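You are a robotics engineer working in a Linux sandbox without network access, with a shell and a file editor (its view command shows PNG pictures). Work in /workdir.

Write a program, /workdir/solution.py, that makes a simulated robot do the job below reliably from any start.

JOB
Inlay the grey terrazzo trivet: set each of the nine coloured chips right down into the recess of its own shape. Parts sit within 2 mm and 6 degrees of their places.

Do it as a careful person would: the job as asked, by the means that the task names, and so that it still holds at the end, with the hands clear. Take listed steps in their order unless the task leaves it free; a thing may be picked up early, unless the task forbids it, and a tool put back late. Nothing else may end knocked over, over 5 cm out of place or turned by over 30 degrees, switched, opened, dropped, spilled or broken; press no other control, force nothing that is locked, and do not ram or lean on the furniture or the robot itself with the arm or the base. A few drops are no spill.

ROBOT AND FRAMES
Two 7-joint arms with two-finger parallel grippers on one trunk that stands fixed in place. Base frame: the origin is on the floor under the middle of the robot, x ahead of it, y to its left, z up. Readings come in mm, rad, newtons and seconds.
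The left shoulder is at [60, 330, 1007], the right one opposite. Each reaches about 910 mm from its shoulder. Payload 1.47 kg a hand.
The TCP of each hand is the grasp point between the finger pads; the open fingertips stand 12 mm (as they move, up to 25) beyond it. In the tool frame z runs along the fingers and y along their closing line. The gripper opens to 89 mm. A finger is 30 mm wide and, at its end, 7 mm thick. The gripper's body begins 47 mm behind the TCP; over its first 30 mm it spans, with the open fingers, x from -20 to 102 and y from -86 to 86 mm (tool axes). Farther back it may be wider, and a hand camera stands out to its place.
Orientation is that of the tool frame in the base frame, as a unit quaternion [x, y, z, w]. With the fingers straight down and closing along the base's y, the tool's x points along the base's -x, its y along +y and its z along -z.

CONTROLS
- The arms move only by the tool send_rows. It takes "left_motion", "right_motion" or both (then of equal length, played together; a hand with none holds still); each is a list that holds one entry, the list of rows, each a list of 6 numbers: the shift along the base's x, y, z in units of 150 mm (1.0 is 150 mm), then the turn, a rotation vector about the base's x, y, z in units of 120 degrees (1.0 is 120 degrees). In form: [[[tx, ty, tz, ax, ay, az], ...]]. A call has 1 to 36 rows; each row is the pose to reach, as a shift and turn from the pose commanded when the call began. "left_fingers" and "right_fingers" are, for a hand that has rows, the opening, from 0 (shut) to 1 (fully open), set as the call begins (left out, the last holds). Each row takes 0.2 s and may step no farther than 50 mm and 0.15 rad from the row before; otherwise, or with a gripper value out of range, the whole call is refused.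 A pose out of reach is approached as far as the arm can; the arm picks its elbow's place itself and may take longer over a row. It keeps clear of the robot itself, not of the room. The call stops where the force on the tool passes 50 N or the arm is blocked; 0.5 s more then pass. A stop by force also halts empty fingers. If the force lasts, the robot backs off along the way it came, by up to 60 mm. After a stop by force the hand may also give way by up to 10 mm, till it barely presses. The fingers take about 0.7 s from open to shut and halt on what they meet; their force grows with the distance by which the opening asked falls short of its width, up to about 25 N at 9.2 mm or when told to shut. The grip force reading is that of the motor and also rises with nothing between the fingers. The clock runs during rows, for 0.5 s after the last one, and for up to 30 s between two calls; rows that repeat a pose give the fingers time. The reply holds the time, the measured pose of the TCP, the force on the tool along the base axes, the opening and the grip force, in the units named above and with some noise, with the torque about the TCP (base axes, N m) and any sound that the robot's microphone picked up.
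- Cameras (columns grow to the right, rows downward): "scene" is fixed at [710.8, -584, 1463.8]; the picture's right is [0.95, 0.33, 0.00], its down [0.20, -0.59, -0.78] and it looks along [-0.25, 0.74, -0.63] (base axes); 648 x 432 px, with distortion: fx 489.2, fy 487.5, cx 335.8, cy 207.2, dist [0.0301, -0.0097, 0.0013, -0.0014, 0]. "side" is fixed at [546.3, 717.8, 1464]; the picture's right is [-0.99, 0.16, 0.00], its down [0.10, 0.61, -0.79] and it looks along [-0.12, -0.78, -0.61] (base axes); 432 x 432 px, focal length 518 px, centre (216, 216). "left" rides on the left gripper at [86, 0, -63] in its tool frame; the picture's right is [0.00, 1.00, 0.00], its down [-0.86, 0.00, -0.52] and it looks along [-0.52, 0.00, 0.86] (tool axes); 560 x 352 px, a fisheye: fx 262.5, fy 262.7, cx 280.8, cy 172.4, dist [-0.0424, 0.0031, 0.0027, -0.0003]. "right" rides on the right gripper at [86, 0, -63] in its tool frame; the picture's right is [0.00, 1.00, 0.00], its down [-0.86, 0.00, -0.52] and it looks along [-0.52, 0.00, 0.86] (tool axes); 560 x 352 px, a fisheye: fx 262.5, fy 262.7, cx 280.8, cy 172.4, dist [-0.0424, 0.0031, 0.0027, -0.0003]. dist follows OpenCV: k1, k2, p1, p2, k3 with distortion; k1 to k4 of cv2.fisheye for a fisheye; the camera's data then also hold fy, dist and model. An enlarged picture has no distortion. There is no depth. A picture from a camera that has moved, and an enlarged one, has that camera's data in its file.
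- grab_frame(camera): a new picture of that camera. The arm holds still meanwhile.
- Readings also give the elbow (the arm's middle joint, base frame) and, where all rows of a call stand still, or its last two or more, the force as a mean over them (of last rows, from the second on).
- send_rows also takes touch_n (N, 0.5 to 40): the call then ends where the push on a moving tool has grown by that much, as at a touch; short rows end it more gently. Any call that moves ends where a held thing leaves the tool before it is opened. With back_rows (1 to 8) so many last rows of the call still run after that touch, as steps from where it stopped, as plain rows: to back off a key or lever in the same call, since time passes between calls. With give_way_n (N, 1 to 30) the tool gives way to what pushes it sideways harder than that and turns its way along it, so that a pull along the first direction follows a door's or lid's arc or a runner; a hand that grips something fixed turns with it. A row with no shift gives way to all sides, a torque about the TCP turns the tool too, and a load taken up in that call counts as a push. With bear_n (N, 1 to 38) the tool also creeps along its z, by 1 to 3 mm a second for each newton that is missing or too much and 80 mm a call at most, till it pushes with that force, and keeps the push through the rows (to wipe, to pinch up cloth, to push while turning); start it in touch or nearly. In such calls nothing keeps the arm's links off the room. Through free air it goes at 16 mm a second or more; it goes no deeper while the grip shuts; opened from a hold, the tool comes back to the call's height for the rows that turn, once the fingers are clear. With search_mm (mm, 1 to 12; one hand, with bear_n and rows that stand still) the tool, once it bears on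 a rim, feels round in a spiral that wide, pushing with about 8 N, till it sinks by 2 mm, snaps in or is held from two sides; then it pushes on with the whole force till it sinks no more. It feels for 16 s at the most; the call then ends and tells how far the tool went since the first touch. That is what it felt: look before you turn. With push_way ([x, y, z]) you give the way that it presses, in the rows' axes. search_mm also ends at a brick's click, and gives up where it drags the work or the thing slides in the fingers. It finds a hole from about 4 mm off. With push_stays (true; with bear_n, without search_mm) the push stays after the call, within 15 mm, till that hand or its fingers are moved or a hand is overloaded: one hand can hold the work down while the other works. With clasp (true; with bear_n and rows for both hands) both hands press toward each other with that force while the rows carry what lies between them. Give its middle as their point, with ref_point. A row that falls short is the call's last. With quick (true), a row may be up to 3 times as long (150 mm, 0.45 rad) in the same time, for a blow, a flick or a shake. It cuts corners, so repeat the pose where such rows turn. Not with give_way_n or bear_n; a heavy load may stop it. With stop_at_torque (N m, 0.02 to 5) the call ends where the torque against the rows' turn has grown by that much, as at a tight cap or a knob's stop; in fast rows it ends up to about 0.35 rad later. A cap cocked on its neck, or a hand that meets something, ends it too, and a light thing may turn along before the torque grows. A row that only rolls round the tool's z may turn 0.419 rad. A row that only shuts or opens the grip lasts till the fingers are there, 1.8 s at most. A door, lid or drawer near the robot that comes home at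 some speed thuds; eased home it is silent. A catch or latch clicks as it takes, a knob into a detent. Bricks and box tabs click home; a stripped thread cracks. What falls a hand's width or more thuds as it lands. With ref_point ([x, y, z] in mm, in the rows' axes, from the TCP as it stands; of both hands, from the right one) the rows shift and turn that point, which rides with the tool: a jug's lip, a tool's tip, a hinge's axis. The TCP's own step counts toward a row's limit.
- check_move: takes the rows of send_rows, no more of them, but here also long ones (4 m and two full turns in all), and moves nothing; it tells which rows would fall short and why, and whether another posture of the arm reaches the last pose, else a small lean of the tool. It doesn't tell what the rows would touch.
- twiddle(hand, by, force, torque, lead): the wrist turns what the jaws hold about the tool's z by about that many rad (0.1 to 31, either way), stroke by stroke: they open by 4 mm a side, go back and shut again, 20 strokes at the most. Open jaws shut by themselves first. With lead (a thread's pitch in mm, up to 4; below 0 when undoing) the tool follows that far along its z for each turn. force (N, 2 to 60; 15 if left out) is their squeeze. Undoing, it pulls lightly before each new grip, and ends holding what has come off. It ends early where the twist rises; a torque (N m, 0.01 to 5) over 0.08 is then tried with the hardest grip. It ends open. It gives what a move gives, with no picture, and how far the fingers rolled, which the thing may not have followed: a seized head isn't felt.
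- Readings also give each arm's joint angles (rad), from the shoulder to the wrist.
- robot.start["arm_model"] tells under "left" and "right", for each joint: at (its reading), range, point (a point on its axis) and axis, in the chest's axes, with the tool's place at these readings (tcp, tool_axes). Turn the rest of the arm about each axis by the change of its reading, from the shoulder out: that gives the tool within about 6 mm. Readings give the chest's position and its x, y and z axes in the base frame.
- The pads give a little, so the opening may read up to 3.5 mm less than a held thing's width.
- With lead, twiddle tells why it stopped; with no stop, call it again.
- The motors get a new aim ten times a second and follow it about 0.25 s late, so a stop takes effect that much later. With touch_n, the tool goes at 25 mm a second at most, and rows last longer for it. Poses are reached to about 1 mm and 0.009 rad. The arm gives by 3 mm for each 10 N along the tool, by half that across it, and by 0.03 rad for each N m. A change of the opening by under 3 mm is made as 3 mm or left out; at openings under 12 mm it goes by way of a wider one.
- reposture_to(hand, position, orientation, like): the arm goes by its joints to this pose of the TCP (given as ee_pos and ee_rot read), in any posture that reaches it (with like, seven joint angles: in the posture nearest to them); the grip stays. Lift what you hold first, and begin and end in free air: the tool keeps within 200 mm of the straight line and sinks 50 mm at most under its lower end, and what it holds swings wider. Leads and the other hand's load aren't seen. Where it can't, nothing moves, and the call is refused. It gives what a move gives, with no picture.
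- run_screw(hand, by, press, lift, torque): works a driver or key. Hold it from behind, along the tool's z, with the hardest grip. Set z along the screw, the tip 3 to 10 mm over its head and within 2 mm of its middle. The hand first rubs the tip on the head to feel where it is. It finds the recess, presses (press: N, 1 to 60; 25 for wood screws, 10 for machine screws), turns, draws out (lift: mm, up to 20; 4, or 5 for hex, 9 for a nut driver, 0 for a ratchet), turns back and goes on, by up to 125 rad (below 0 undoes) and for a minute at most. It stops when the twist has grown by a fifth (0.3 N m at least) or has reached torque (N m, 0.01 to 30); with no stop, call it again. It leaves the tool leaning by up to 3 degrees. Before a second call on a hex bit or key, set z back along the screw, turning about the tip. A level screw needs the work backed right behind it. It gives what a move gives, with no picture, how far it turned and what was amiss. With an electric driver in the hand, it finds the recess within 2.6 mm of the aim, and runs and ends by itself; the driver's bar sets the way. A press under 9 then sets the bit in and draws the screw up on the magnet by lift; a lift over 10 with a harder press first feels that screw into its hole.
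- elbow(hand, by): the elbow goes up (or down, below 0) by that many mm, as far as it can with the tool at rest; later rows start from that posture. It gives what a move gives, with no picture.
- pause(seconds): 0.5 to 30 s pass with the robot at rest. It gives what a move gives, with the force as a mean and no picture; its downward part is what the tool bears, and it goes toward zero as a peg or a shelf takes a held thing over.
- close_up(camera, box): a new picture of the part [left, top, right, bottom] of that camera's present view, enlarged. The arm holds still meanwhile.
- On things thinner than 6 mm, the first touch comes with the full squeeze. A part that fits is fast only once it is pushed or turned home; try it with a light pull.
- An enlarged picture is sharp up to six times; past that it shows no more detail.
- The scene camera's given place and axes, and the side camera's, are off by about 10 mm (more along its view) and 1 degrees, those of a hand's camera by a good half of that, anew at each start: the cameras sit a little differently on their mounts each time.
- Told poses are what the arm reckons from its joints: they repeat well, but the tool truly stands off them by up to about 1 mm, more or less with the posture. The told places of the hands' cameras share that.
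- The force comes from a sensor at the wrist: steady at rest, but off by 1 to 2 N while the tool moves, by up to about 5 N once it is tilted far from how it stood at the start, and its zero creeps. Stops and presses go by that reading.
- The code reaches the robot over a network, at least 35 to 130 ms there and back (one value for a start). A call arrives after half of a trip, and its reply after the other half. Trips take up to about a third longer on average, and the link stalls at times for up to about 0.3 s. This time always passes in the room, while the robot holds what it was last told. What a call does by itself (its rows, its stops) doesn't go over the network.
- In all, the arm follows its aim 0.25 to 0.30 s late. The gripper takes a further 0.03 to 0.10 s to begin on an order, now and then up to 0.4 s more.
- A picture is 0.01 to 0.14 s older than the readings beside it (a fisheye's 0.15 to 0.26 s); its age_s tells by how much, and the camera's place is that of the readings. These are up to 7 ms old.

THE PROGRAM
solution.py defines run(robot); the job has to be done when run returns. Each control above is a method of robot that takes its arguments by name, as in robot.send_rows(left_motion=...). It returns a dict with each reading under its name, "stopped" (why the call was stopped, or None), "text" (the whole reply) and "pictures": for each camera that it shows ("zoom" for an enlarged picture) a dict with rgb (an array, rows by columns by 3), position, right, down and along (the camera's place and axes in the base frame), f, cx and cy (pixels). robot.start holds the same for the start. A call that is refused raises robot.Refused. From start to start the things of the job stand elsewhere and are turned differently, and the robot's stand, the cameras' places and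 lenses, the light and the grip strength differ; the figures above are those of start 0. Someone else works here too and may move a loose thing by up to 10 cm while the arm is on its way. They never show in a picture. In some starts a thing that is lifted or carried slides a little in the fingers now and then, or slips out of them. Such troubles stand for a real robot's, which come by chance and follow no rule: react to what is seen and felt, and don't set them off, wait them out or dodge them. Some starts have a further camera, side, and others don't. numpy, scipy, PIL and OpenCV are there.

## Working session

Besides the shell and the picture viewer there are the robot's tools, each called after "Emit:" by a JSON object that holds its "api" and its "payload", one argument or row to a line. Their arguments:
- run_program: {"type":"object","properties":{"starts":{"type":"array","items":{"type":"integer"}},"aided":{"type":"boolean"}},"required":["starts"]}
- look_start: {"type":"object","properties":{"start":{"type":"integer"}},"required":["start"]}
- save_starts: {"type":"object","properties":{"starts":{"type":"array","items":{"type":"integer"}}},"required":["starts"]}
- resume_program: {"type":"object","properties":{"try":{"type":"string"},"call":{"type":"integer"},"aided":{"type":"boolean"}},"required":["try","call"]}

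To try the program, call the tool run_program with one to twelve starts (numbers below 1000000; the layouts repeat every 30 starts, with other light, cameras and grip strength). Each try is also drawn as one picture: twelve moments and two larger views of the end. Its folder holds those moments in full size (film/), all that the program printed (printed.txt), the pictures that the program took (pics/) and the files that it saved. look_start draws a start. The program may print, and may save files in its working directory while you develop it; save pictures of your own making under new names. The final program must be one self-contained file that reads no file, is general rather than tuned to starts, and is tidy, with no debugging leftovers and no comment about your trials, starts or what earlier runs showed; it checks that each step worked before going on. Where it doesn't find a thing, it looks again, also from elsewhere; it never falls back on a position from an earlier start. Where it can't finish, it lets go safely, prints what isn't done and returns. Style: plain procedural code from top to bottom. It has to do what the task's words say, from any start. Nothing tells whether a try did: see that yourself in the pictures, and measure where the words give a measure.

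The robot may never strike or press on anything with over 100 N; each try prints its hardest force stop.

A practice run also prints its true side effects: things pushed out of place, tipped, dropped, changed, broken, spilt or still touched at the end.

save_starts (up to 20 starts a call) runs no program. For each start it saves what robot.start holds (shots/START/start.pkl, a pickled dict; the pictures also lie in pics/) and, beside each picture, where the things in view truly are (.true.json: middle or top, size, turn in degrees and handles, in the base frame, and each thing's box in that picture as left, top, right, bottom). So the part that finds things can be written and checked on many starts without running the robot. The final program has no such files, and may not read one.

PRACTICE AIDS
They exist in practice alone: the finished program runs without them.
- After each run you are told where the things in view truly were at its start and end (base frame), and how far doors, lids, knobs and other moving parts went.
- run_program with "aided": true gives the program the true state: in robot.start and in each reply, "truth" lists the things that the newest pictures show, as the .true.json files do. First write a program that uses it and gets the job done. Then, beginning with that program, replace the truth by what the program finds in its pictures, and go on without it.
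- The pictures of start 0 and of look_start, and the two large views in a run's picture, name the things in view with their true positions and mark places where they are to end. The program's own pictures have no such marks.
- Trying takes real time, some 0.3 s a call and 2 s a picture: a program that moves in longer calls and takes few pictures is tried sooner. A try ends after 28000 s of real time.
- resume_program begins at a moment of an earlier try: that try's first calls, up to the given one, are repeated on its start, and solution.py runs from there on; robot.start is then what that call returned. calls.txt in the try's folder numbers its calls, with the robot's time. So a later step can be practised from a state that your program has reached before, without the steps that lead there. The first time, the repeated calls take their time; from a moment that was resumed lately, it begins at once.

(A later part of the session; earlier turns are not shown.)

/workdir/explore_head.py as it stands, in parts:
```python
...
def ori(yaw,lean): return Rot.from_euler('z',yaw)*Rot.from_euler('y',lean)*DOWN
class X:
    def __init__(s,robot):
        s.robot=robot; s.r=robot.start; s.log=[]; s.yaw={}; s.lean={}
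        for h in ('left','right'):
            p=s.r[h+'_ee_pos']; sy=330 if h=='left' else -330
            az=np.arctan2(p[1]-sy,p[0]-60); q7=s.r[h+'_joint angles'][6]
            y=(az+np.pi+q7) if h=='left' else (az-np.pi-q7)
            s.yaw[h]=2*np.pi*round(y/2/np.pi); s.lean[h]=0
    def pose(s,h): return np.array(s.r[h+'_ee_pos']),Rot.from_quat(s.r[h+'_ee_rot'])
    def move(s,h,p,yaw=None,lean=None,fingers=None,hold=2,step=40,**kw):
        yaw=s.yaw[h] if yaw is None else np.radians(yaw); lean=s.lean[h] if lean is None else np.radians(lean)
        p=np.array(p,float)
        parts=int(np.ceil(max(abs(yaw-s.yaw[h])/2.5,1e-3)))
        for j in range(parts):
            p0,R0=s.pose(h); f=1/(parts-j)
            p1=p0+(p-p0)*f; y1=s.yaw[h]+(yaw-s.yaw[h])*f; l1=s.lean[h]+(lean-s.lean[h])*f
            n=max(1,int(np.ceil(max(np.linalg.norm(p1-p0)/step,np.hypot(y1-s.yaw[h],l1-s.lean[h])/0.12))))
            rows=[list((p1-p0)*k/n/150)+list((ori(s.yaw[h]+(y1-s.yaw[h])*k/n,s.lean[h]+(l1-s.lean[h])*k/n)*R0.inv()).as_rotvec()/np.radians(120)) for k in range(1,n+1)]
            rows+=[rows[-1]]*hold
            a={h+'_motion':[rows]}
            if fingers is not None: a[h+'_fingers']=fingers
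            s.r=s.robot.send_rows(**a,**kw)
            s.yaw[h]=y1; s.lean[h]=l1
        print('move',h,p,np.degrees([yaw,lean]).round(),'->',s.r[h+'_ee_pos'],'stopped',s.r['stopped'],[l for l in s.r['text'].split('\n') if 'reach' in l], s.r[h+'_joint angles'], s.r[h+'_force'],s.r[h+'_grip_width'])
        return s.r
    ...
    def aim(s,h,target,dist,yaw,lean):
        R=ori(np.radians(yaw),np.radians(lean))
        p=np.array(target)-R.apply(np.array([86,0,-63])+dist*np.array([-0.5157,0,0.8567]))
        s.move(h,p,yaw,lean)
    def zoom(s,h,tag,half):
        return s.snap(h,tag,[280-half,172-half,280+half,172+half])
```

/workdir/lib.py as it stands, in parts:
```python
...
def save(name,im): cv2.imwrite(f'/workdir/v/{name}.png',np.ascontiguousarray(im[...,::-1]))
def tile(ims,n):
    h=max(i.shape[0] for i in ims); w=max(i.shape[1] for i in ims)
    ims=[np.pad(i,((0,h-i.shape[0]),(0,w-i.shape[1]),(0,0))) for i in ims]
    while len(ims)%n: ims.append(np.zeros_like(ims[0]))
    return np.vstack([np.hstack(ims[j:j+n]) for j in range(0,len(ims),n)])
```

```bash
cd /workdir; python3 - <<'EOF'
s=open('explore_head.py').read()
s=s.replace("""            rows=[list((p1-p0)*k/n/150)+list((ori(s.yaw[h]+(y1-s.yaw[h])*k/n,s.lean[h]+(l1-s.lean[h])*k/n)*R0.inv()).as_rotvec()/np.radians(120)) for k in range(1,n+1)]
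""","""            e=(R0*ori(s.yaw[h],s.lean[h]).inv()).as_rotvec(); n+=int(np.linalg.norm(e)/0.03)
            rows=[list((p1-p0)*k/n/150)+list((Rot.from_rotvec(e*(1-k/n))*ori(s.yaw[h]+(y1-s.yaw[h])*k/n,s.lean[h]+(l1-s.lean[h])*k/n)*R0.inv()).as_rotvec()/np.radians(120)) for k in range(1,n+1)]
""")
s=s.replace("class X:","""def stretch(h,p,R):
    w=R.inv().apply(np.array([60,330 if h=='left' else -330,1007])-p)+[0,0,246.8]
    return np.hypot(np.hypot(w[0],w[1])-76,w[2])
class X:""")
s=s.replace("        s.move(h,p,yaw,lean)\n","""        sh=np.array([60,330 if h=='left' else -330,p[2]])
        while stretch(h,p,R)>635: p=p+(sh-p)*0.005
        s.move(h,p,yaw,lean)
""")
s=s.replace("'stopped',s.r['stopped']","round(stretch(h,p,ori(yaw,lean))),'stopped',s.r['stopped']")
old=open('explore_head.py').read()
open('explore_head.py','w').write(s)
b=open('solution.py').read()[len(old):]
open('solution.py','w').write(s+b)
EOF
```

```text
(no output)
```

Emit:
{"api": "run_program", "payload": {
  "starts": [0],
  "aided": true
}}

```text
start 0: the program ran to its end; ended at 146 s after 116 calls; force stops 0; side effects: none; picture: runs/004_start0/film.png
truly, at the start (base frame, mm): grey terrazzo trivet middle [610.0, 50.0, 857.0], turned -90.0 degrees; red chip middle [559.0, -105.0, 858.0], turned -86.0 degrees; yellow chip middle [595.0, 231.0, 858.0], turned 61.0 degrees; teal chip middle [619.0, 294.0, 858.0], turned -20.0 degrees; purple chip middle [669.0, -181.0, 858.0], turned 106.0 degrees; orange chip middle [708.0, -101.0, 858.0], turned -103.0 degrees; green chip middle [519.0, 277.0, 858.0], turned 171.0 degrees; blue chip middle [530.0, -186.0, 858.0], turned -140.0 degrees; pink chip middle [684.0, 237.0, 858.0], turned 102.0 degrees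; black chip middle [616.0, -114.0, 858.0], turned 109.0 degrees
truly, at the end (base frame, mm): grey terrazzo trivet middle [610.0, 50.0, 857.0], turned -90.0 degrees; red chip middle [559.0, -105.0, 858.0], turned -86.0 degrees; yellow chip middle [595.0, 231.0, 858.0], turned 61.0 degrees; teal chip middle [619.0, 294.0, 858.0], turned -20.0 degrees; purple chip middle [669.0, -181.0, 858.0], turned 106.0 degrees; orange chip middle [708.0, -101.0, 858.0], turned -103.0 degrees; green chip middle [519.0, 277.0, 858.0], turned 171.0 degrees; blue chip middle [530.0, -186.0, 858.0], turned -140.0 degrees; pink chip middle [684.0, 237.0, 858.0], turned 102.0 degrees; black chip middle [616.0, -114.0, 858.0], turned 109.0 degrees; yellow coaster middle [790.0, 300.0, 855.0], turned -90.0 degrees; orange coaster middle [780.0, 180.0, 855.0], turned -90.0 degrees; blue coaster mould middle [910.0, 430.0, 857.0], turned -90.0 degrees; pink coaster mould middle [910.0, 560.0, 857.0], turned -90.0 degrees; green coaster middle [920.0, 290.0, 855.0], turned -90.0 degrees; purple coaster middle [900.0, 170.0, 855.0], turned -90.0 degrees
truly, parts that move: spray bottle trigger turns from 0 (shut) to 20 (open) degrees: -0 at the start, -0 to -0 on the way, -0 at the end
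_grip_width: 30.8
left_gripper_force: 0.1
left_joint angles: [0.808, 0.459, -1.086, 2.005, 0.496, 0.969, -0.527]
left_elbow: [198.0, 252.1, 1259.0]
right_ee_pos: [399.5, -300.4, 1049.9]
right_ee_rot: [0.707, 0.707, 0.0, 0.001]
right_force: [0.0, 0.2, 0.0]
right_wrist_torque: [-0.04, -0.03, 0.01]
right_grip_width: 88.8
right_gripper_force: 0.1
right_joint angles: [1.052, -0.681, -0.707, 2.231, -0.424, 1.47, -1.059]
right_elbow: [13.9, -480.0, 1260.0]
left joints allow a turn about the tool's z of: [2.793, -4.014]
chest position: [0.1, -0.0, 1006.9]
chest axes: [[1.0, 0.0, 0.0], [0.0, 1.0, 0.0], [0.0, 0.0, 1.0]]
stopped in row 9 (left hand): the force on the tool changed by as much as was asked; the commanded pose now lies on the row's line, as far along as the tool got
move left [560. 420. 900.] [180.   0.] -> [559.8, 420.4, 899.8] 454 stopped None [] [0.843, 0.41, -1.127, 1.984, 0.438, 1.016, -0.49] [-0.1, -0.2, -0.2] 30.8
move left [560. 420. 900.] [180.   0.] -> [559.9, 419.6, 899.8] 454 stopped None [] [0.845, 0.412, -1.126, 1.983, 0.438, 1.016, -0.489] [-0.1, -0.2, 0.1] 52.9
move left [560. 420. 850.] [180.   0.] -> [559.5, 419.4, 872.2] 441 stopped stopped in row 9 (left hand): the force on the tool changed by as much as was asked; the commanded pose now lies on the row's line, as far along as the tool got [] [0.799, 0.45, -1.07, 2.014, 0.487, 0.956, -0.52] [-0.1, 0.0, 0.8] 52.9
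clock: 144.4
left_ee_pos: [559.5, 419.4, 872.2]
left_ee_rot: [1.0, 0.0, 0.001, 0.0]
left_force: [-0.1, 0.0, 0.8]
left_wrist_torque: [-0.04, -0.01, -0.01]
left_grip_width: 52.9
left_gripper_force: 0.3
left_joint angles: [0.799, 0.45, -1.07, 2.014, 0.487, 0.956, -0.52]
left_elbow: [198.0, 253.8, 1259.9]
right_ee_pos: [399.5, -300.4, 1049.9]
right_ee_rot: [0.707, 0.707, 0.0, 0.001]
right_force: [0.1, 0.1, 0.0]
right_wrist_torque: [-0.03, -0.01, 0.01]
right_grip_width: 88.8
right_gripper_force: 0.0
right_joint angles: [1.052, -0.681, -0.707, 2.231, -0.424, 1.47, -1.059]
right_elbow: [13.9, -480.0, 1260.0]
left joints allow a turn about the tool's z of: [2.793, -4.014]
chest position: [0.1, -0.0, 1006.9]
chest axes: [[1.0, 0.0, 0.0], [0.0, 1.0, 0.0], [0.0, 0.0, 1.0]]
stopped in row 9 (left hand): the force on the tool changed by as much as was asked; the commanded pose now lies on the row's line, as far along as the tool got
move left [560. 420. 900.] [180.   0.] -> [560.8, 420.2, 900.0] 454 stopped None [] [0.826, 0.408, -1.108, 1.976, 0.428, 1.019, -0.483] [-0.2, -0.3, 0.0] 52.9
```

```bash
cd /workdir; grep "^move" runs/004_start0/printed.txt | cut -c1-260; python3 -c "
from lib import *
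L=pickle.load(open('runs/004_start0/log.pkl','rb'))
print(L[0]['keys'])
for e in L:
    h=e['cam']; c=e['pic']; R=Rot.from_quat(e['r'][h+'_ee_rot']); p=np.array(e['r'][h+'_ee_pos'])
    print(e['tag'],h,R.inv().apply(c['position']-p).round(1),R.inv().apply(c['along']).round(4),R.inv().apply(c['right']).round(4),c['f'],c['cx'],c['cy'],c['rgb'].shape)
save('rec',tile([e['pic']['rgb'] for e in L if e['tag'].startswith('rec')],3))
save('chips',tile([e['pic']['rgb'] for e in L if e['tag'] in 'red black orange purple blue yellow teal green pink'.split()],3))
save('chipso',tile([e['pic']['rgb'] for e in L if e['tag'].endswith('_o')],3))
save('fing',tile([e['pic']['rgb'] for e in L if e['tag'].startswith('fing')],4))
save('cal',tile([cv2.resize(e['pic']['rgb'],(320,320),interpolation=cv2.INTER_AREA) for e in L if e['tag']=='cal'],6))
"
```

```text
move right [ 450. -150. 1050.] [-60.   0.] -> [450.3, -150.3, 1050.0] 457 stopped None [] [0.567, -0.169, -0.126, 1.983, -0.019, 1.326, -1.651] [0.0, 0.0, 0.0] 88.8
move right [581.75804556  66.3055     998.041     ] [-30.   0.] -> [581.4, 66.8, 997.8] 626 stopped None [] [0.641, 0.716, 0.019, 0.932, -0.014, 1.494, -1.96] [-0.1, -0.1, 0.0] 88.8
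move right [591.03635575  68.3844396  998.041     ] [-90.   0.] -> [590.9, 68.7, 998.0] 634 stopped None [] [0.702, 0.78, -0.122, 0.826, 0.084, 1.539, -0.96] [-0.1, 0.1, 0.1] 88.8
move right [ 608.40372175   47.23516496 1001.91401156] [-120.   15.] -> [608.5, 45.9, 1002.5] 577 stopped None [] [0.74, 0.496, -0.241, 1.356, 0.272, 1.082, -0.607] [-0.2, 0.0, 0.0] 88.8
move right [574.42096077  29.45843212 995.69146881] [-150.   31.] -> [574.7, 30.2, 995.0] 465 stopped None [] [0.984, 0.199, -0.382, 1.948, 0.044, 0.471, 0.073] [0.1, -0.1, 0.0] 88.8
move right [ 568.94110599   50.         1025.68967967] [-180.   31.] -> [568.7, 50.4, 1026.2] 510 stopped None [] [1.21, 0.283, -0.534, 1.73, -0.304, 0.773, 0.897] [0.1, -0.1, -0.3] 88.8
move right [598.51551332  50.         973.08456245] [-180.   15.] -> [598.9, 49.6, 973.1] 566 stopped None [] [0.965, 0.527, -0.407, 1.421, 0.059, 1.021, 0.609] [-0.1, 0.0, 0.0] 88.8
move right [ 599.25168986   60.74831014 1001.11095748] [-225.   20.] -> [598.3, 61.1, 1000.7] 623 stopped None [] [1.063, 0.775, -0.599, 0.983, 0.058, 1.414, 1.401] [-0.2, 0.1, -0.3] 88.8
move right [604.51375     38.65330848 973.42158302] [-270.    5.] -> [604.8, 38.5, 974.0] 632 stopped None [] [0.873, 0.866, -0.574, 0.826, 0.349, 1.585, 2.035] [0.0, -0.1, 0.0] 88.8
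move right [567.56761781  14.39500375 990.3417753 ] [-320.  -10.] -> [567.7, 14.4, 989.5] 540 stopped None [] [1.255, 0.466, -0.838, 1.567, 0.422, 1.103, 2.78] [0.0, 0.0, 0.1] 88.8
move right [510.85221959  -8.         915.69623987] [-180.   31.] -> [511.5, -8.6, 916.2] 397 stopped None [] [1.319, 0.154, -0.653, 2.203, -0.569, 0.456, 1.162] [-0.3, 0.0, -0.1] 88.8
move right [510.85221959  50.         915.69623987] [-180.   31.] -> [510.4, 50.9, 915.2] 438 stopped None [] [1.325, 0.284, -0.574, 2.044, -0.463, 0.515, 1.162] [-0.3, -0.1, -0.2] 88.8
move right [510.85221959 108.         915.69623987] [-180.   31.] -> [511.1, 107.4, 916.2] 482 stopped None [] [1.314, 0.415, -0.508, 1.859, -0.377, 0.593, 1.159] [-0.1, 0.1, -0.1] 88.8
move right [568.85221959  -8.         915.69623987] [-180.   31.] -> [568.4, -7.8, 915.2] 439 stopped None [] [1.187, 0.304, -0.599, 2.054, -0.377, 0.415, 0.963] [-0.1, 0.1, -0.2] 88.8
move right [568.85221959  50.         915.69623987] [-180.   31.] -> [568.8, 50.3, 915.4] 477 stopped None [] [1.194, 0.417, -0.534, 1.881, -0.316, 0.51, 0.981] [0.0, -0.2, -0.1] 88.8
move right [568.85221959 108.         915.69623987] [-180.   31.] -> [569.2, 107.8, 916.4] 518 stopped None [] [1.194, 0.541, -0.48, 1.682, -0.258, 0.607, 1.009] [-0.1, -0.1, -0.3] 88.8
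move right [626.85221959  -8.         915.69623987] [-180.   31.] -> [626.6, -8.0, 915.9] 484 stopped None [] [0.997, 0.438, -0.478, 1.862, -0.241, 0.438, 0.798] [-0.2, -0.3, -0.6] 88.8
move right [626.85221959  50.         915.69623987] [-180.   31.] -> [627.2, 49.8, 915.7] 519 stopped None [] [1.03, 0.546, -0.447, 1.689, -0.216, 0.529, 0.855] [-0.1, -0.4, -0.2] 88.8
move right [626.85221959 108.         915.69623987] [-180.   31.] -> [627.1, 108.3, 915.3] 558 stopped None [] [1.038, 0.675, -0.407, 1.466, -0.183, 0.651, 0.887] [-0.4, -0.1, -0.3] 88.8
move right [ 517.85221959 -105.          917.69623987] [-180.   31.] -> [517.7, -104.8, 917.4] 343 stopped None [] [1.203, -0.035, -0.719, 2.386, -0.74, 0.389, 1.112] [-0.2, 0.0, -0.4] 88.8
move right [ 552.37754579 -110.55689889  931.505     ] [-140.    0.] -> [552.4, -111.1, 932.1] 494 stopped None [] [1.049, 0.326, -0.71, 1.817, 0.244, 1.084, -0.449] [0.0, -0.3, -0.1] 88.8
move right [ 574.85221959 -114.          917.69623987] [-180.   31.] -> [575.4, -113.9, 917.3] 386 stopped None [] [1.436, 0.204, -1.023, 2.269, -0.222, 0.284, 0.667] [0.0, -0.1, 0.0] 88.8
move right [ 609.37754579 -119.55689889  931.505     ] [-140.    0.] -> [609.1, -119.7, 931.8] 540 stopped None [] [0.812, 0.483, -0.562, 1.573, 0.278, 1.164, -0.504] [-0.3, -0.1, -0.1] 88.8
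move right [ 666.85221959 -101.          917.69623987] [-180.   31.] -> [666.6, -101.5, 917.6] 473 stopped None [] [1.148, 0.518, -0.817, 1.906, 0.311, 0.387, 0.234] [-0.1, 0.1, -0.4] 88.8
move right [ 701.37754579 -106.55689889  931.505     ] [-140.    0.] -> [701.2, -105.7, 931.7] 627 stopped None [] [0.546, 0.873, -0.438, 0.911, 0.337, 1.415, -0.49] [-0.1, 0.0, 0.0] 88.8
move right [ 627.85221959 -181.          917.69623987] [-180.   31.] -> [628.4, -181.7, 917.7] 408 stopped None [] [1.138, 0.284, -0.867, 2.183, 0.169, 0.26, 0.188] [0.0, 0.1, -0.4] 88.8
move right [ 662.37754579 -186.55689889  931.505     ] [-140.    0.] -> [661.7, -186.1, 931.6] 570 stopped None [] [0.609, 0.59, -0.517, 1.405, 0.298, 1.218, -0.634] [0.0, 0.0, -0.1] 88.8
move right [ 488.85221959 -186.          917.69623987] [-180.   31.] -> [489.7, -185.9, 917.8] 281 stopped None [] [0.749, -0.237, -0.436, 2.595, -0.819, 0.346, 1.019] [-0.1, -0.1, -0.1] 88.8
move right [ 523.37754579 -191.55689889  931.505     ] [-140.    0.] -> [523.7, -191.4, 931.0] 442 stopped None [] [1.066, 0.115, -0.801, 2.053, 0.103, 1.007, -0.485] [-0.3, 0.1, -0.1] 88.8
move right [ 400. -300. 1050.] [-90.   0.] -> [399.5, -300.5, 1049.9] 393 stopped None [] [1.056, -0.682, -0.707, 2.231, -0.426, 1.471, -1.058] [-0.1, 0.1, -0.2] 88.8
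move left [ 450.  250. 1050.] [60.  0.] -> [450.3, 250.7, 1049.9] 433 stopped None [] [0.698, -0.305, -0.429, 2.086, -0.127, 1.339, -1.777] [0.1, -0.1, 0.0] 88.8
move left [581.75804556  33.6945     998.041     ] [30.  0.] -> [581.6, 33.2, 997.6] 575 stopped None [] [0.771, 0.464, -0.344, 1.361, 0.157, 1.346, -2.194] [0.1, 0.0, -0.1] 88.8
move left [610.     17.389 998.041] [90.  0.] -> [610.0, 16.8, 998.8] 605 stopped None [] [0.796, 0.632, -0.452, 1.122, 0.262, 1.445, -1.183] [0.0, -0.1, -0.1] 88.8
move left [ 608.40372175   52.76483504 1001.91401156] [120.  15.] -> [607.9, 53.3, 1001.5] 534 stopped None [] [0.894, 0.356, -0.569, 1.604, 0.407, 1.056, -0.843] [-0.1, 0.1, 0.0] 88.8
move left [574.42096077  70.54156788 995.69146881] [150.  31.] -> [574.7, 70.8, 995.2] 417 stopped None [] [1.096, 0.024, -0.635, 2.157, 0.106, 0.426, -0.148] [-0.2, 0.4, 0.0] 88.8
move left [ 568.94110599   50.         1025.68967967] [180.  31.] -> [568.5, 49.4, 1026.5] 451 stopped None [] [1.166, 0.051, -0.595, 1.997, -0.426, 0.682, 0.859] [-0.2, 0.1, -0.1] 88.8
move left [598.51551332  50.         973.08456245] [180.  15.] -> [599.4, 50.9, 972.8] 512 stopped None [] [1.03, 0.344, -0.593, 1.721, 0.101, 0.902, 0.429] [-0.2, 0.0, -0.1] 88.8
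move left [ 599.25168986   39.25168986 1001.11095748] [225.  20.] -> [599.0, 38.9, 1001.5] 563 stopped None [] [1.169, 0.52, -0.744, 1.442, 0.007, 1.203, 1.297] [0.0, -0.2, -0.1] 88.8
move left [610.          57.63232396 973.42158302] [270.   5.] -> [610.1, 57.4, 973.5] 588 stopped None [] [0.991, 0.67, -0.777, 1.255, 0.37, 1.415, 1.833] [0.2, -0.1, -0.1] 88.8
move left [574.39500375  92.43238219 990.3417753 ] [310. -10.] -> [574.1, 92.5, 989.4] 501 stopped None [] [1.251, 0.318, -0.967, 1.765, 0.408, 1.075, 2.417] [-0.2, 0.0, 0.0] 88.8
move left [553.85221959 231.         917.69623987] [180.  31.] -> [554.0, 230.7, 918.4] 325 stopped None [] [1.124, -0.103, -0.958, 2.463, -0.672, 0.251, 0.763] [-0.3, 0.3, -0.1] 88.8
move left [588.37754579 236.55689889 931.505     ] [140.   0.] -> [587.7, 236.9, 930.6] 491 stopped None [] [1.051, 0.429, -1.014, 1.813, 0.403, 1.126, -0.801] [0.0, -0.2, 0.1] 88.8
move left [577.85221959 294.         917.69623987] [180.  31.] -> [578.5, 294.1, 917.9] 338 stopped None [] [1.759, 0.164, -1.639, 2.438, 0.435, 0.195, -0.244] [-0.1, 0.3, 0.0] 88.8
move left [612.37754579 299.55689889 931.505     ] [140.   0.] -> [612.2, 299.4, 931.6] 507 stopped None [] [0.859, 0.48, -0.963, 1.737, 0.431, 1.154, -0.925] [-0.1, -0.2, -0.1] 88.8
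move left [477.85221959 277.         917.69623987] [180.  31.] -> [477.9, 276.9, 918.0] 245 stopped None [] [0.625, -0.393, -0.576, 2.721, -0.862, 0.302, 0.799] [-0.3, 0.3, -0.1] 88.8
move left [512.37754579 282.55689889 931.505     ] [140.   0.] -> [512.9, 282.4, 931.6] 416 stopped None [] [1.435, -0.042, -1.321, 2.159, -0.044, 0.991, -0.56] [-0.2, 0.0, -0.1] 88.8
move left [642.85221959 237.         917.69623987] [180.  31.] -> [642.1, 237.5, 917.2] 408 stopped None [] [1.255, 0.417, -1.087, 2.145, 0.707, 0.332, -0.316] [-0.4, 0.3, -0.1] 88.8
move left [677.37754579 242.55689889 931.505     ] [140.   0.] -> [677.3, 242.6, 931.6] 574 stopped None [] [0.693, 0.702, -0.813, 1.363, 0.511, 1.286, -0.838] [0.0, 0.0, -0.2] 88.8
move left [560. 420. 930.] [180.   0.] -> [560.8, 420.0, 930.0] 464 stopped None [] [0.902, 0.398, -1.208, 1.934, 0.421, 1.098, -0.485] [0.0, 0.0, 0.0] 88.8
move left [560. 420. 930.] [180.   0.] -> [559.7, 419.6, 930.1] 464 stopped None [] [0.908, 0.394, -1.213, 1.937, 0.419, 1.098, -0.476] [0.0, 0.0, -0.2] 88.8
move left [560. 420. 930.] [180.   0.] -> [560.7, 420.2, 930.2] 464 stopped None [] [0.906, 0.401, -1.211, 1.932, 0.415, 1.098, -0.473] [-0.1, -0.1, -0.1] 52.9
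move left [560. 420. 930.] [180.   0.] -> [559.6, 420.0, 930.1] 464 stopped None [] [0.908, 0.394, -1.213, 1.939, 0.419, 1.096, -0.476] [-0.1, -0.1, 0.0] 30.8
move left [560. 420. 930.] [180.   0.] -> [559.6, 420.1, 930.1] 464 stopped None [] [0.906, 0.393, -1.211, 1.939, 0.417, 1.096, -0.483] [0.0, 0.1, 0.1] 0.0
move left [560. 420. 900.] [180.   0.] -> [559.8, 420.2, 900.2] 454 stopped None [] [0.857, 0.436, -1.152, 1.974, 0.466, 1.035, -0.508] [0.1, 0.0, 0.1] 0.0
move left [560. 420. 850.] [180.   0.] -> [560.5, 420.4, 874.3] 441 stopped stopped in row 9 (left hand): the force on the tool changed by as much as was asked; the commanded pose now lies on the row's line, as far along as the tool got [] [0.819, 0.468, -1.1,
move left [560. 420. 900.] [180.   0.] -> [559.6, 419.2, 899.4] 454 stopped None [] [0.846, 0.428, -1.136, 1.974, 0.454, 1.031, -0.499] [0.2, -0.1, -0.1] 0.0
move left [560. 420. 900.] [180.   0.] -> [560.3, 420.5, 900.7] 454 stopped None [] [0.852, 0.421, -1.141, 1.979, 0.45, 1.023, -0.499] [0.1, -0.2, -0.1] 30.8
move left [560. 420. 850.] [180.   0.] -> [560.4, 420.1, 874.8] 441 stopped stopped in row 9 (left hand): the force on the tool changed by as much as was asked; the commanded pose now lies on the row's line, as far along as the tool got [] [0.808, 0.459, -1.08
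move left [560. 420. 900.] [180.   0.] -> [559.8, 420.4, 899.8] 454 stopped None [] [0.843, 0.41, -1.127, 1.984, 0.438, 1.016, -0.49] [-0.1, -0.2, -0.2] 30.8
move left [560. 420. 900.] [180.   0.] -> [559.9, 419.6, 899.8] 454 stopped None [] [0.845, 0.412, -1.126, 1.983, 0.438, 1.016, -0.489] [-0.1, -0.2, 0.1] 52.9
move left [560. 420. 850.] [180.   0.] -> [559.5, 419.4, 872.2] 441 stopped stopped in row 9 (left hand): the force on the tool changed by as much as was asked; the commanded pose now lies on the row's line, as far along as the tool got [] [0.799, 0.45, -1.07,
move left [560. 420. 900.] [180.   0.] -> [560.8, 420.2, 900.0] 454 stopped None [] [0.826, 0.408, -1.108, 1.976, 0.428, 1.019, -0.483] [-0.2, -0.3, 0.0] 52.9
['stopped', 'text', '2.20 times; it has an f, cx and cy of its own', 'truth', 'pictures']
cal right [ 86.7   0.5 -65.3] [-5.156e-01  3.000e-04  8.568e-01] [1.3e-03 1.0e+00 4.0e-04] 576.6 282.2 281.0 (560, 560, 3)
cal right [ 86.7  -0.3 -65.1] [-5.167e-01 -7.000e-04  8.562e-01] [0.0011 1.     0.0014] 576.6 282.2 281.0 (560, 560, 3)
cal right [ 87.1  -0.8 -64.3] [-5.184e-01 -4.000e-04  8.551e-01] [-1.e-03  1.e+00 -1.e-04] 576.6 282.2 281.0 (560, 560, 3)
cal right [ 87.2  -0.8 -64.7] [-5.169e-01  6.000e-04  8.560e-01] [-1.e-04  1.e+00 -7.e-04] 576.6 282.2 281.0 (560, 560, 3)
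cal right [ 86.9  -0.7 -65. ] [-0.518  -0.0013  0.8554] [-1.0e-04  1.0e+00  1.4e-03] 576.6 282.2 281.0 (560, 560, 3)
cal right [ 86.2  -0.8 -65.3] [-0.5177 -0.0013  0.8556] [-1.e-03  1.e+00  8.e-04] 576.6 282.2 281.0 (560, 560, 3)
cal right [ 86.3  -0.  -64.9] [-0.5174 -0.0014  0.8557] [-1.3e-03  1.0e+00  9.0e-04] 576.6 282.2 281.0 (560, 560, 3)
cal right [ 85.5   0.3 -65. ] [-0.5184  0.0012  0.8552] [ 5.0e-04  1.0e+00 -1.1e-03] 576.6 282.2 281.0 (560, 560, 3)
cal right [ 85.5   0.8 -64.8] [-0.5174  0.0016  0.8558] [ 0.0016  1.     -0.001 ] 576.6 282.2 281.0 (560, 560, 3)
full right [ 85.5   0.8 -64.8] [-0.5174  0.0018  0.8558] [ 0.0018  1.     -0.001 ] 262.5 280.8 172.4 (352, 560, 3)
rec-1-1 right [ 86.8  -0.9 -65. ] [-5.189e-01  2.000e-04  8.549e-01] [9.e-04 1.e+00 2.e-04] 1176.9 283.8 282.0 (560, 560, 3)
rec-10 right [ 87.1  -0.7 -64.7] [-5.191e-01  5.000e-04  8.548e-01] [ 9.e-04  1.e+00 -1.e-04] 1176.9 283.8 282.0 (560, 560, 3)
rec-11 right [ 86.9  -0.9 -64.7] [-5.187e-01  3.000e-04  8.550e-01] [7.e-04 1.e+00 0.e+00] 1176.9 283.8 282.0 (560, 560, 3)
rec0-1 right [ 87.1  -0.8 -64.8] [-0.5186  0.0012  0.855 ] [ 1.e-03  1.e+00 -7.e-04] 1176.9 283.8 282.0 (560, 560, 3)
rec00 right [ 87.   -0.6 -65.1] [-0.5173 -0.      0.8559] [0.0017 1.     0.001 ] 1176.9 283.8 282.0 (560, 560, 3)
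rec01 right [ 86.9  -0.9 -64.8] [-5.167e-01 -2.000e-04  8.562e-01] [5.e-04 1.e+00 6.e-04] 1176.9 283.8 282.0 (560, 560, 3)
rec1-1 right [ 87.3  -0.1 -64.7] [-5.17e-01 -5.00e-04  8.56e-01] [-9.e-04  1.e+00  0.e+00] 1176.9 283.8 282.0 (560, 560, 3)
rec10 right [ 87.4  -1.2 -64.1] [-0.5189 -0.      0.8549] [1.1e-03 1.0e+00 7.0e-04] 1176.9 283.8 282.0 (560, 560, 3)
rec11 right [ 87.   -0.7 -64.6] [-0.519  -0.0012  0.8548] [-5.0e-04  1.0e+00  1.2e-03] 1176.9 283.8 282.0 (560, 560, 3)
red right [ 86.9  -0.4 -64.9] [-0.5184 -0.0013  0.8552] [-3.0e-04  1.0e+00  1.5e-03] 1429.3 284.3 282.1 (560, 560, 3)
red_o right [ 86.2  -0.9 -65.1] [-5.164e-01 -6.000e-04  8.564e-01] [4.e-04 1.e+00 9.e-04] 1429.3 284.3 282.1 (560, 560, 3)
black right [ 86.8  -0.7 -65.1] [-0.5173 -0.0016  0.8558] [-9.0e-04  1.0e+00  1.4e-03] 1429.3 284.3 282.1 (560, 560, 3)
black_o right [ 86.5  -0.9 -64.8] [-5.171e-01  6.000e-04  8.560e-01] [1.5e-03 1.0e+00 1.0e-04] 1429.3 284.3 282.1 (560, 560, 3)
orange right [ 87.1  -0.8 -64.9] [-5.178e-01  1.000e-04  8.556e-01] [1.e-04 1.e+00 0.e+00] 1429.3 284.3 282.1 (560, 560, 3)
orange_o right [ 86.5  -0.8 -64.8] [-0.5185 -0.0013  0.855 ] [0.0011 1.     0.0021] 1429.3 284.3 282.1 (560, 560, 3)
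purple right [ 86.8  -0.9 -65. ] [-0.5189 -0.0009  0.8549] [2.0e-04 1.0e+00 1.2e-03] 1429.3 284.3 282.1 (560, 560, 3)
purple_o right [ 86.4  -0.6 -64.7] [-0.5183 -0.0012  0.8552] [0.001 1.    0.002] 1429.3 284.3 282.1 (560, 560, 3)
blue right [ 86.7  -0.8 -64.8] [-5.180e-01  1.000e-04  8.554e-01] [8.e-04 1.e+00 3.e-04] 1429.3 284.3 282.1 (560, 560, 3)
blue_o right [ 86.5  -0.8 -64.9] [-0.5169 -0.001   0.8561] [6.0e-04 1.0e+00 1.3e-03] 1429.3 284.3 282.1 (560, 560, 3)
cal left [ 86.2   0.2 -63.2] [-0.5169  0.0011  0.856 ] [ 8.e-04  1.e+00 -8.e-04] 576.6 282.2 281.0 (560, 560, 3)
cal left [ 85.6  -0.3 -63.4] [-5.164e-01  8.000e-04  8.564e-01] [-5.0e-04  1.0e+00 -1.2e-03] 576.6 282.2 281.0 (560, 560, 3)
cal left [ 86.2  -0.2 -63.5] [-5.171e-01 -2.000e-04  8.560e-01] [-5.e-04  1.e+00 -1.e-04] 576.6 282.2 281.0 (560, 560, 3)
cal left [ 86.1  -0.6 -63.6] [-5.172e-01 -1.000e-04  8.559e-01] [4.e-04 1.e+00 3.e-04] 576.6 282.2 281.0 (560, 560, 3)
cal left [ 86.8  -0.3 -63.2] [-0.5187 -0.0011  0.855 ] [-4.0e-04  1.0e+00  1.1e-03] 576.6 282.2 281.0 (560, 560, 3)
cal left [ 86.2   0.1 -63.3] [-0.517  -0.0012  0.856 ] [-1.3e-03  1.0e+00  6.0e-04] 576.6 282.2 281.0 (560, 560, 3)
cal left [ 86.6  -0.  -63.4] [-5.171e-01 -5.000e-04  8.560e-01] [8.e-04 1.e+00 1.e-03] 576.6 282.2 281.0 (560, 560, 3)
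cal left [ 86.3   0.1 -63.4] [-0.5162 -0.0016  0.8566] [-1.9e-03  1.0e+00  7.0e-04] 576.6 282.2 281.0 (560, 560, 3)
cal left [ 86.4   0.1 -63.3] [-5.169e-01  5.000e-04  8.560e-01] [0.0011 0.9999 0.    ] 576.6 282.2 281.0 (560, 560, 3)
yellow left [ 86.5  -0.  -63.1] [-0.5173 -0.0023  0.8558] [-2.0e-04  1.0e+00  2.5e-03] 1429.3 284.3 282.1 (560, 560, 3)
yellow_o left [ 86.2  -0.4 -63.5] [-0.5181  0.0012  0.8554] [-1.0000e-04  1.0001e+00 -1.4000e-03] 1429.3 284.3 282.1 (560, 560, 3)
teal left [ 86.6  -0.  -63.5] [-5.163e-01 -7.000e-04  8.564e-01] [9.0e-04 1.0e+00 1.4e-03] 1429.3 284.3 282.1 (560, 560, 3)
teal_o left [ 86.5  -0.3 -63.2] [-5.187e-01 -1.000e-04  8.550e-01] [1.e-04 1.e+00 2.e-04] 1429.3 284.3 282.1 (560, 560, 3)
green left [ 86.6  -0.4 -63.1] [-5.171e-01 -3.000e-04  8.559e-01] [5.e-04 1.e+00 7.e-04] 1429.3 284.3 282.1 (560, 560, 3)
green_o left [ 85.8  -0.3 -63.4] [-5.174e-01  1.000e-04  8.557e-01] [6.0000e-04 1.0001e+00 3.0000e-04] 1429.3 284.3 282.1 (560, 560, 3)
pink left [ 86.3  -0.3 -63.2] [-5.179e-01 -5.000e-04  8.555e-01] [-9.e-04  1.e+00 -1.e-04] 1429.3 284.3 282.1 (560, 560, 3)
pink_o left [ 86.1  -0.4 -63.5] [-0.5182  0.      0.8552] [4.0000e-04 1.0001e+00 2.0000e-04] 1429.3 284.3 282.1 (560, 560, 3)
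fing1 left [ 86.3  -0.5 -63.3] [-5.175e-01  5.000e-04  8.557e-01] [ 7.e-04  1.e+00 -1.e-04] 262.5 280.8 172.4 (352, 560, 3)
fingz1 left [ 86.3  -0.5 -63.3] [-5.175e-01  5.000e-04  8.557e-01] [ 7.e-04  1.e+00 -1.e-04] 701.3 282.9 -47.1 (560, 560, 3)
fing0.6 left [ 86.5  -0.2 -63.2] [-5.182e-01 -8.000e-04  8.554e-01] [-9.e-04  1.e+00  4.e-04] 262.5 280.8 172.4 (352, 560, 3)
fingz0.6 left [ 86.5  -0.2 -63.2] [-5.182e-01 -8.000e-04  8.554e-01] [-9.e-04  1.e+00  4.e-04] 701.3 282.9 -47.1 (560, 560, 3)
fing0.35 left [ 86.2  -0.3 -63.4] [-0.5173 -0.001   0.8558] [-1.4e-03  1.0e+00  4.0e-04] 262.5 280.8 172.4 (352, 560, 3)
fingz0.35 left [ 86.2  -0.3 -63.4] [-0.5173 -0.001   0.8558] [-1.3e-03  1.0e+00  4.0e-04] 701.3 282.9 -47.1 (560, 560, 3)
fing0.0 left [ 86.4  -0.3 -63.3] [-5.175e-01 -2.000e-04  8.557e-01] [2.e-04 1.e+00 4.e-04] 262.5 280.8 172.4 (352, 560, 3)
fingz0.0 left [ 86.4  -0.3 -63.3] [-5.175e-01 -2.000e-04  8.557e-01] [2.e-04 1.e+00 4.e-04] 701.3 282.9 -47.1 (560, 560, 3)
```

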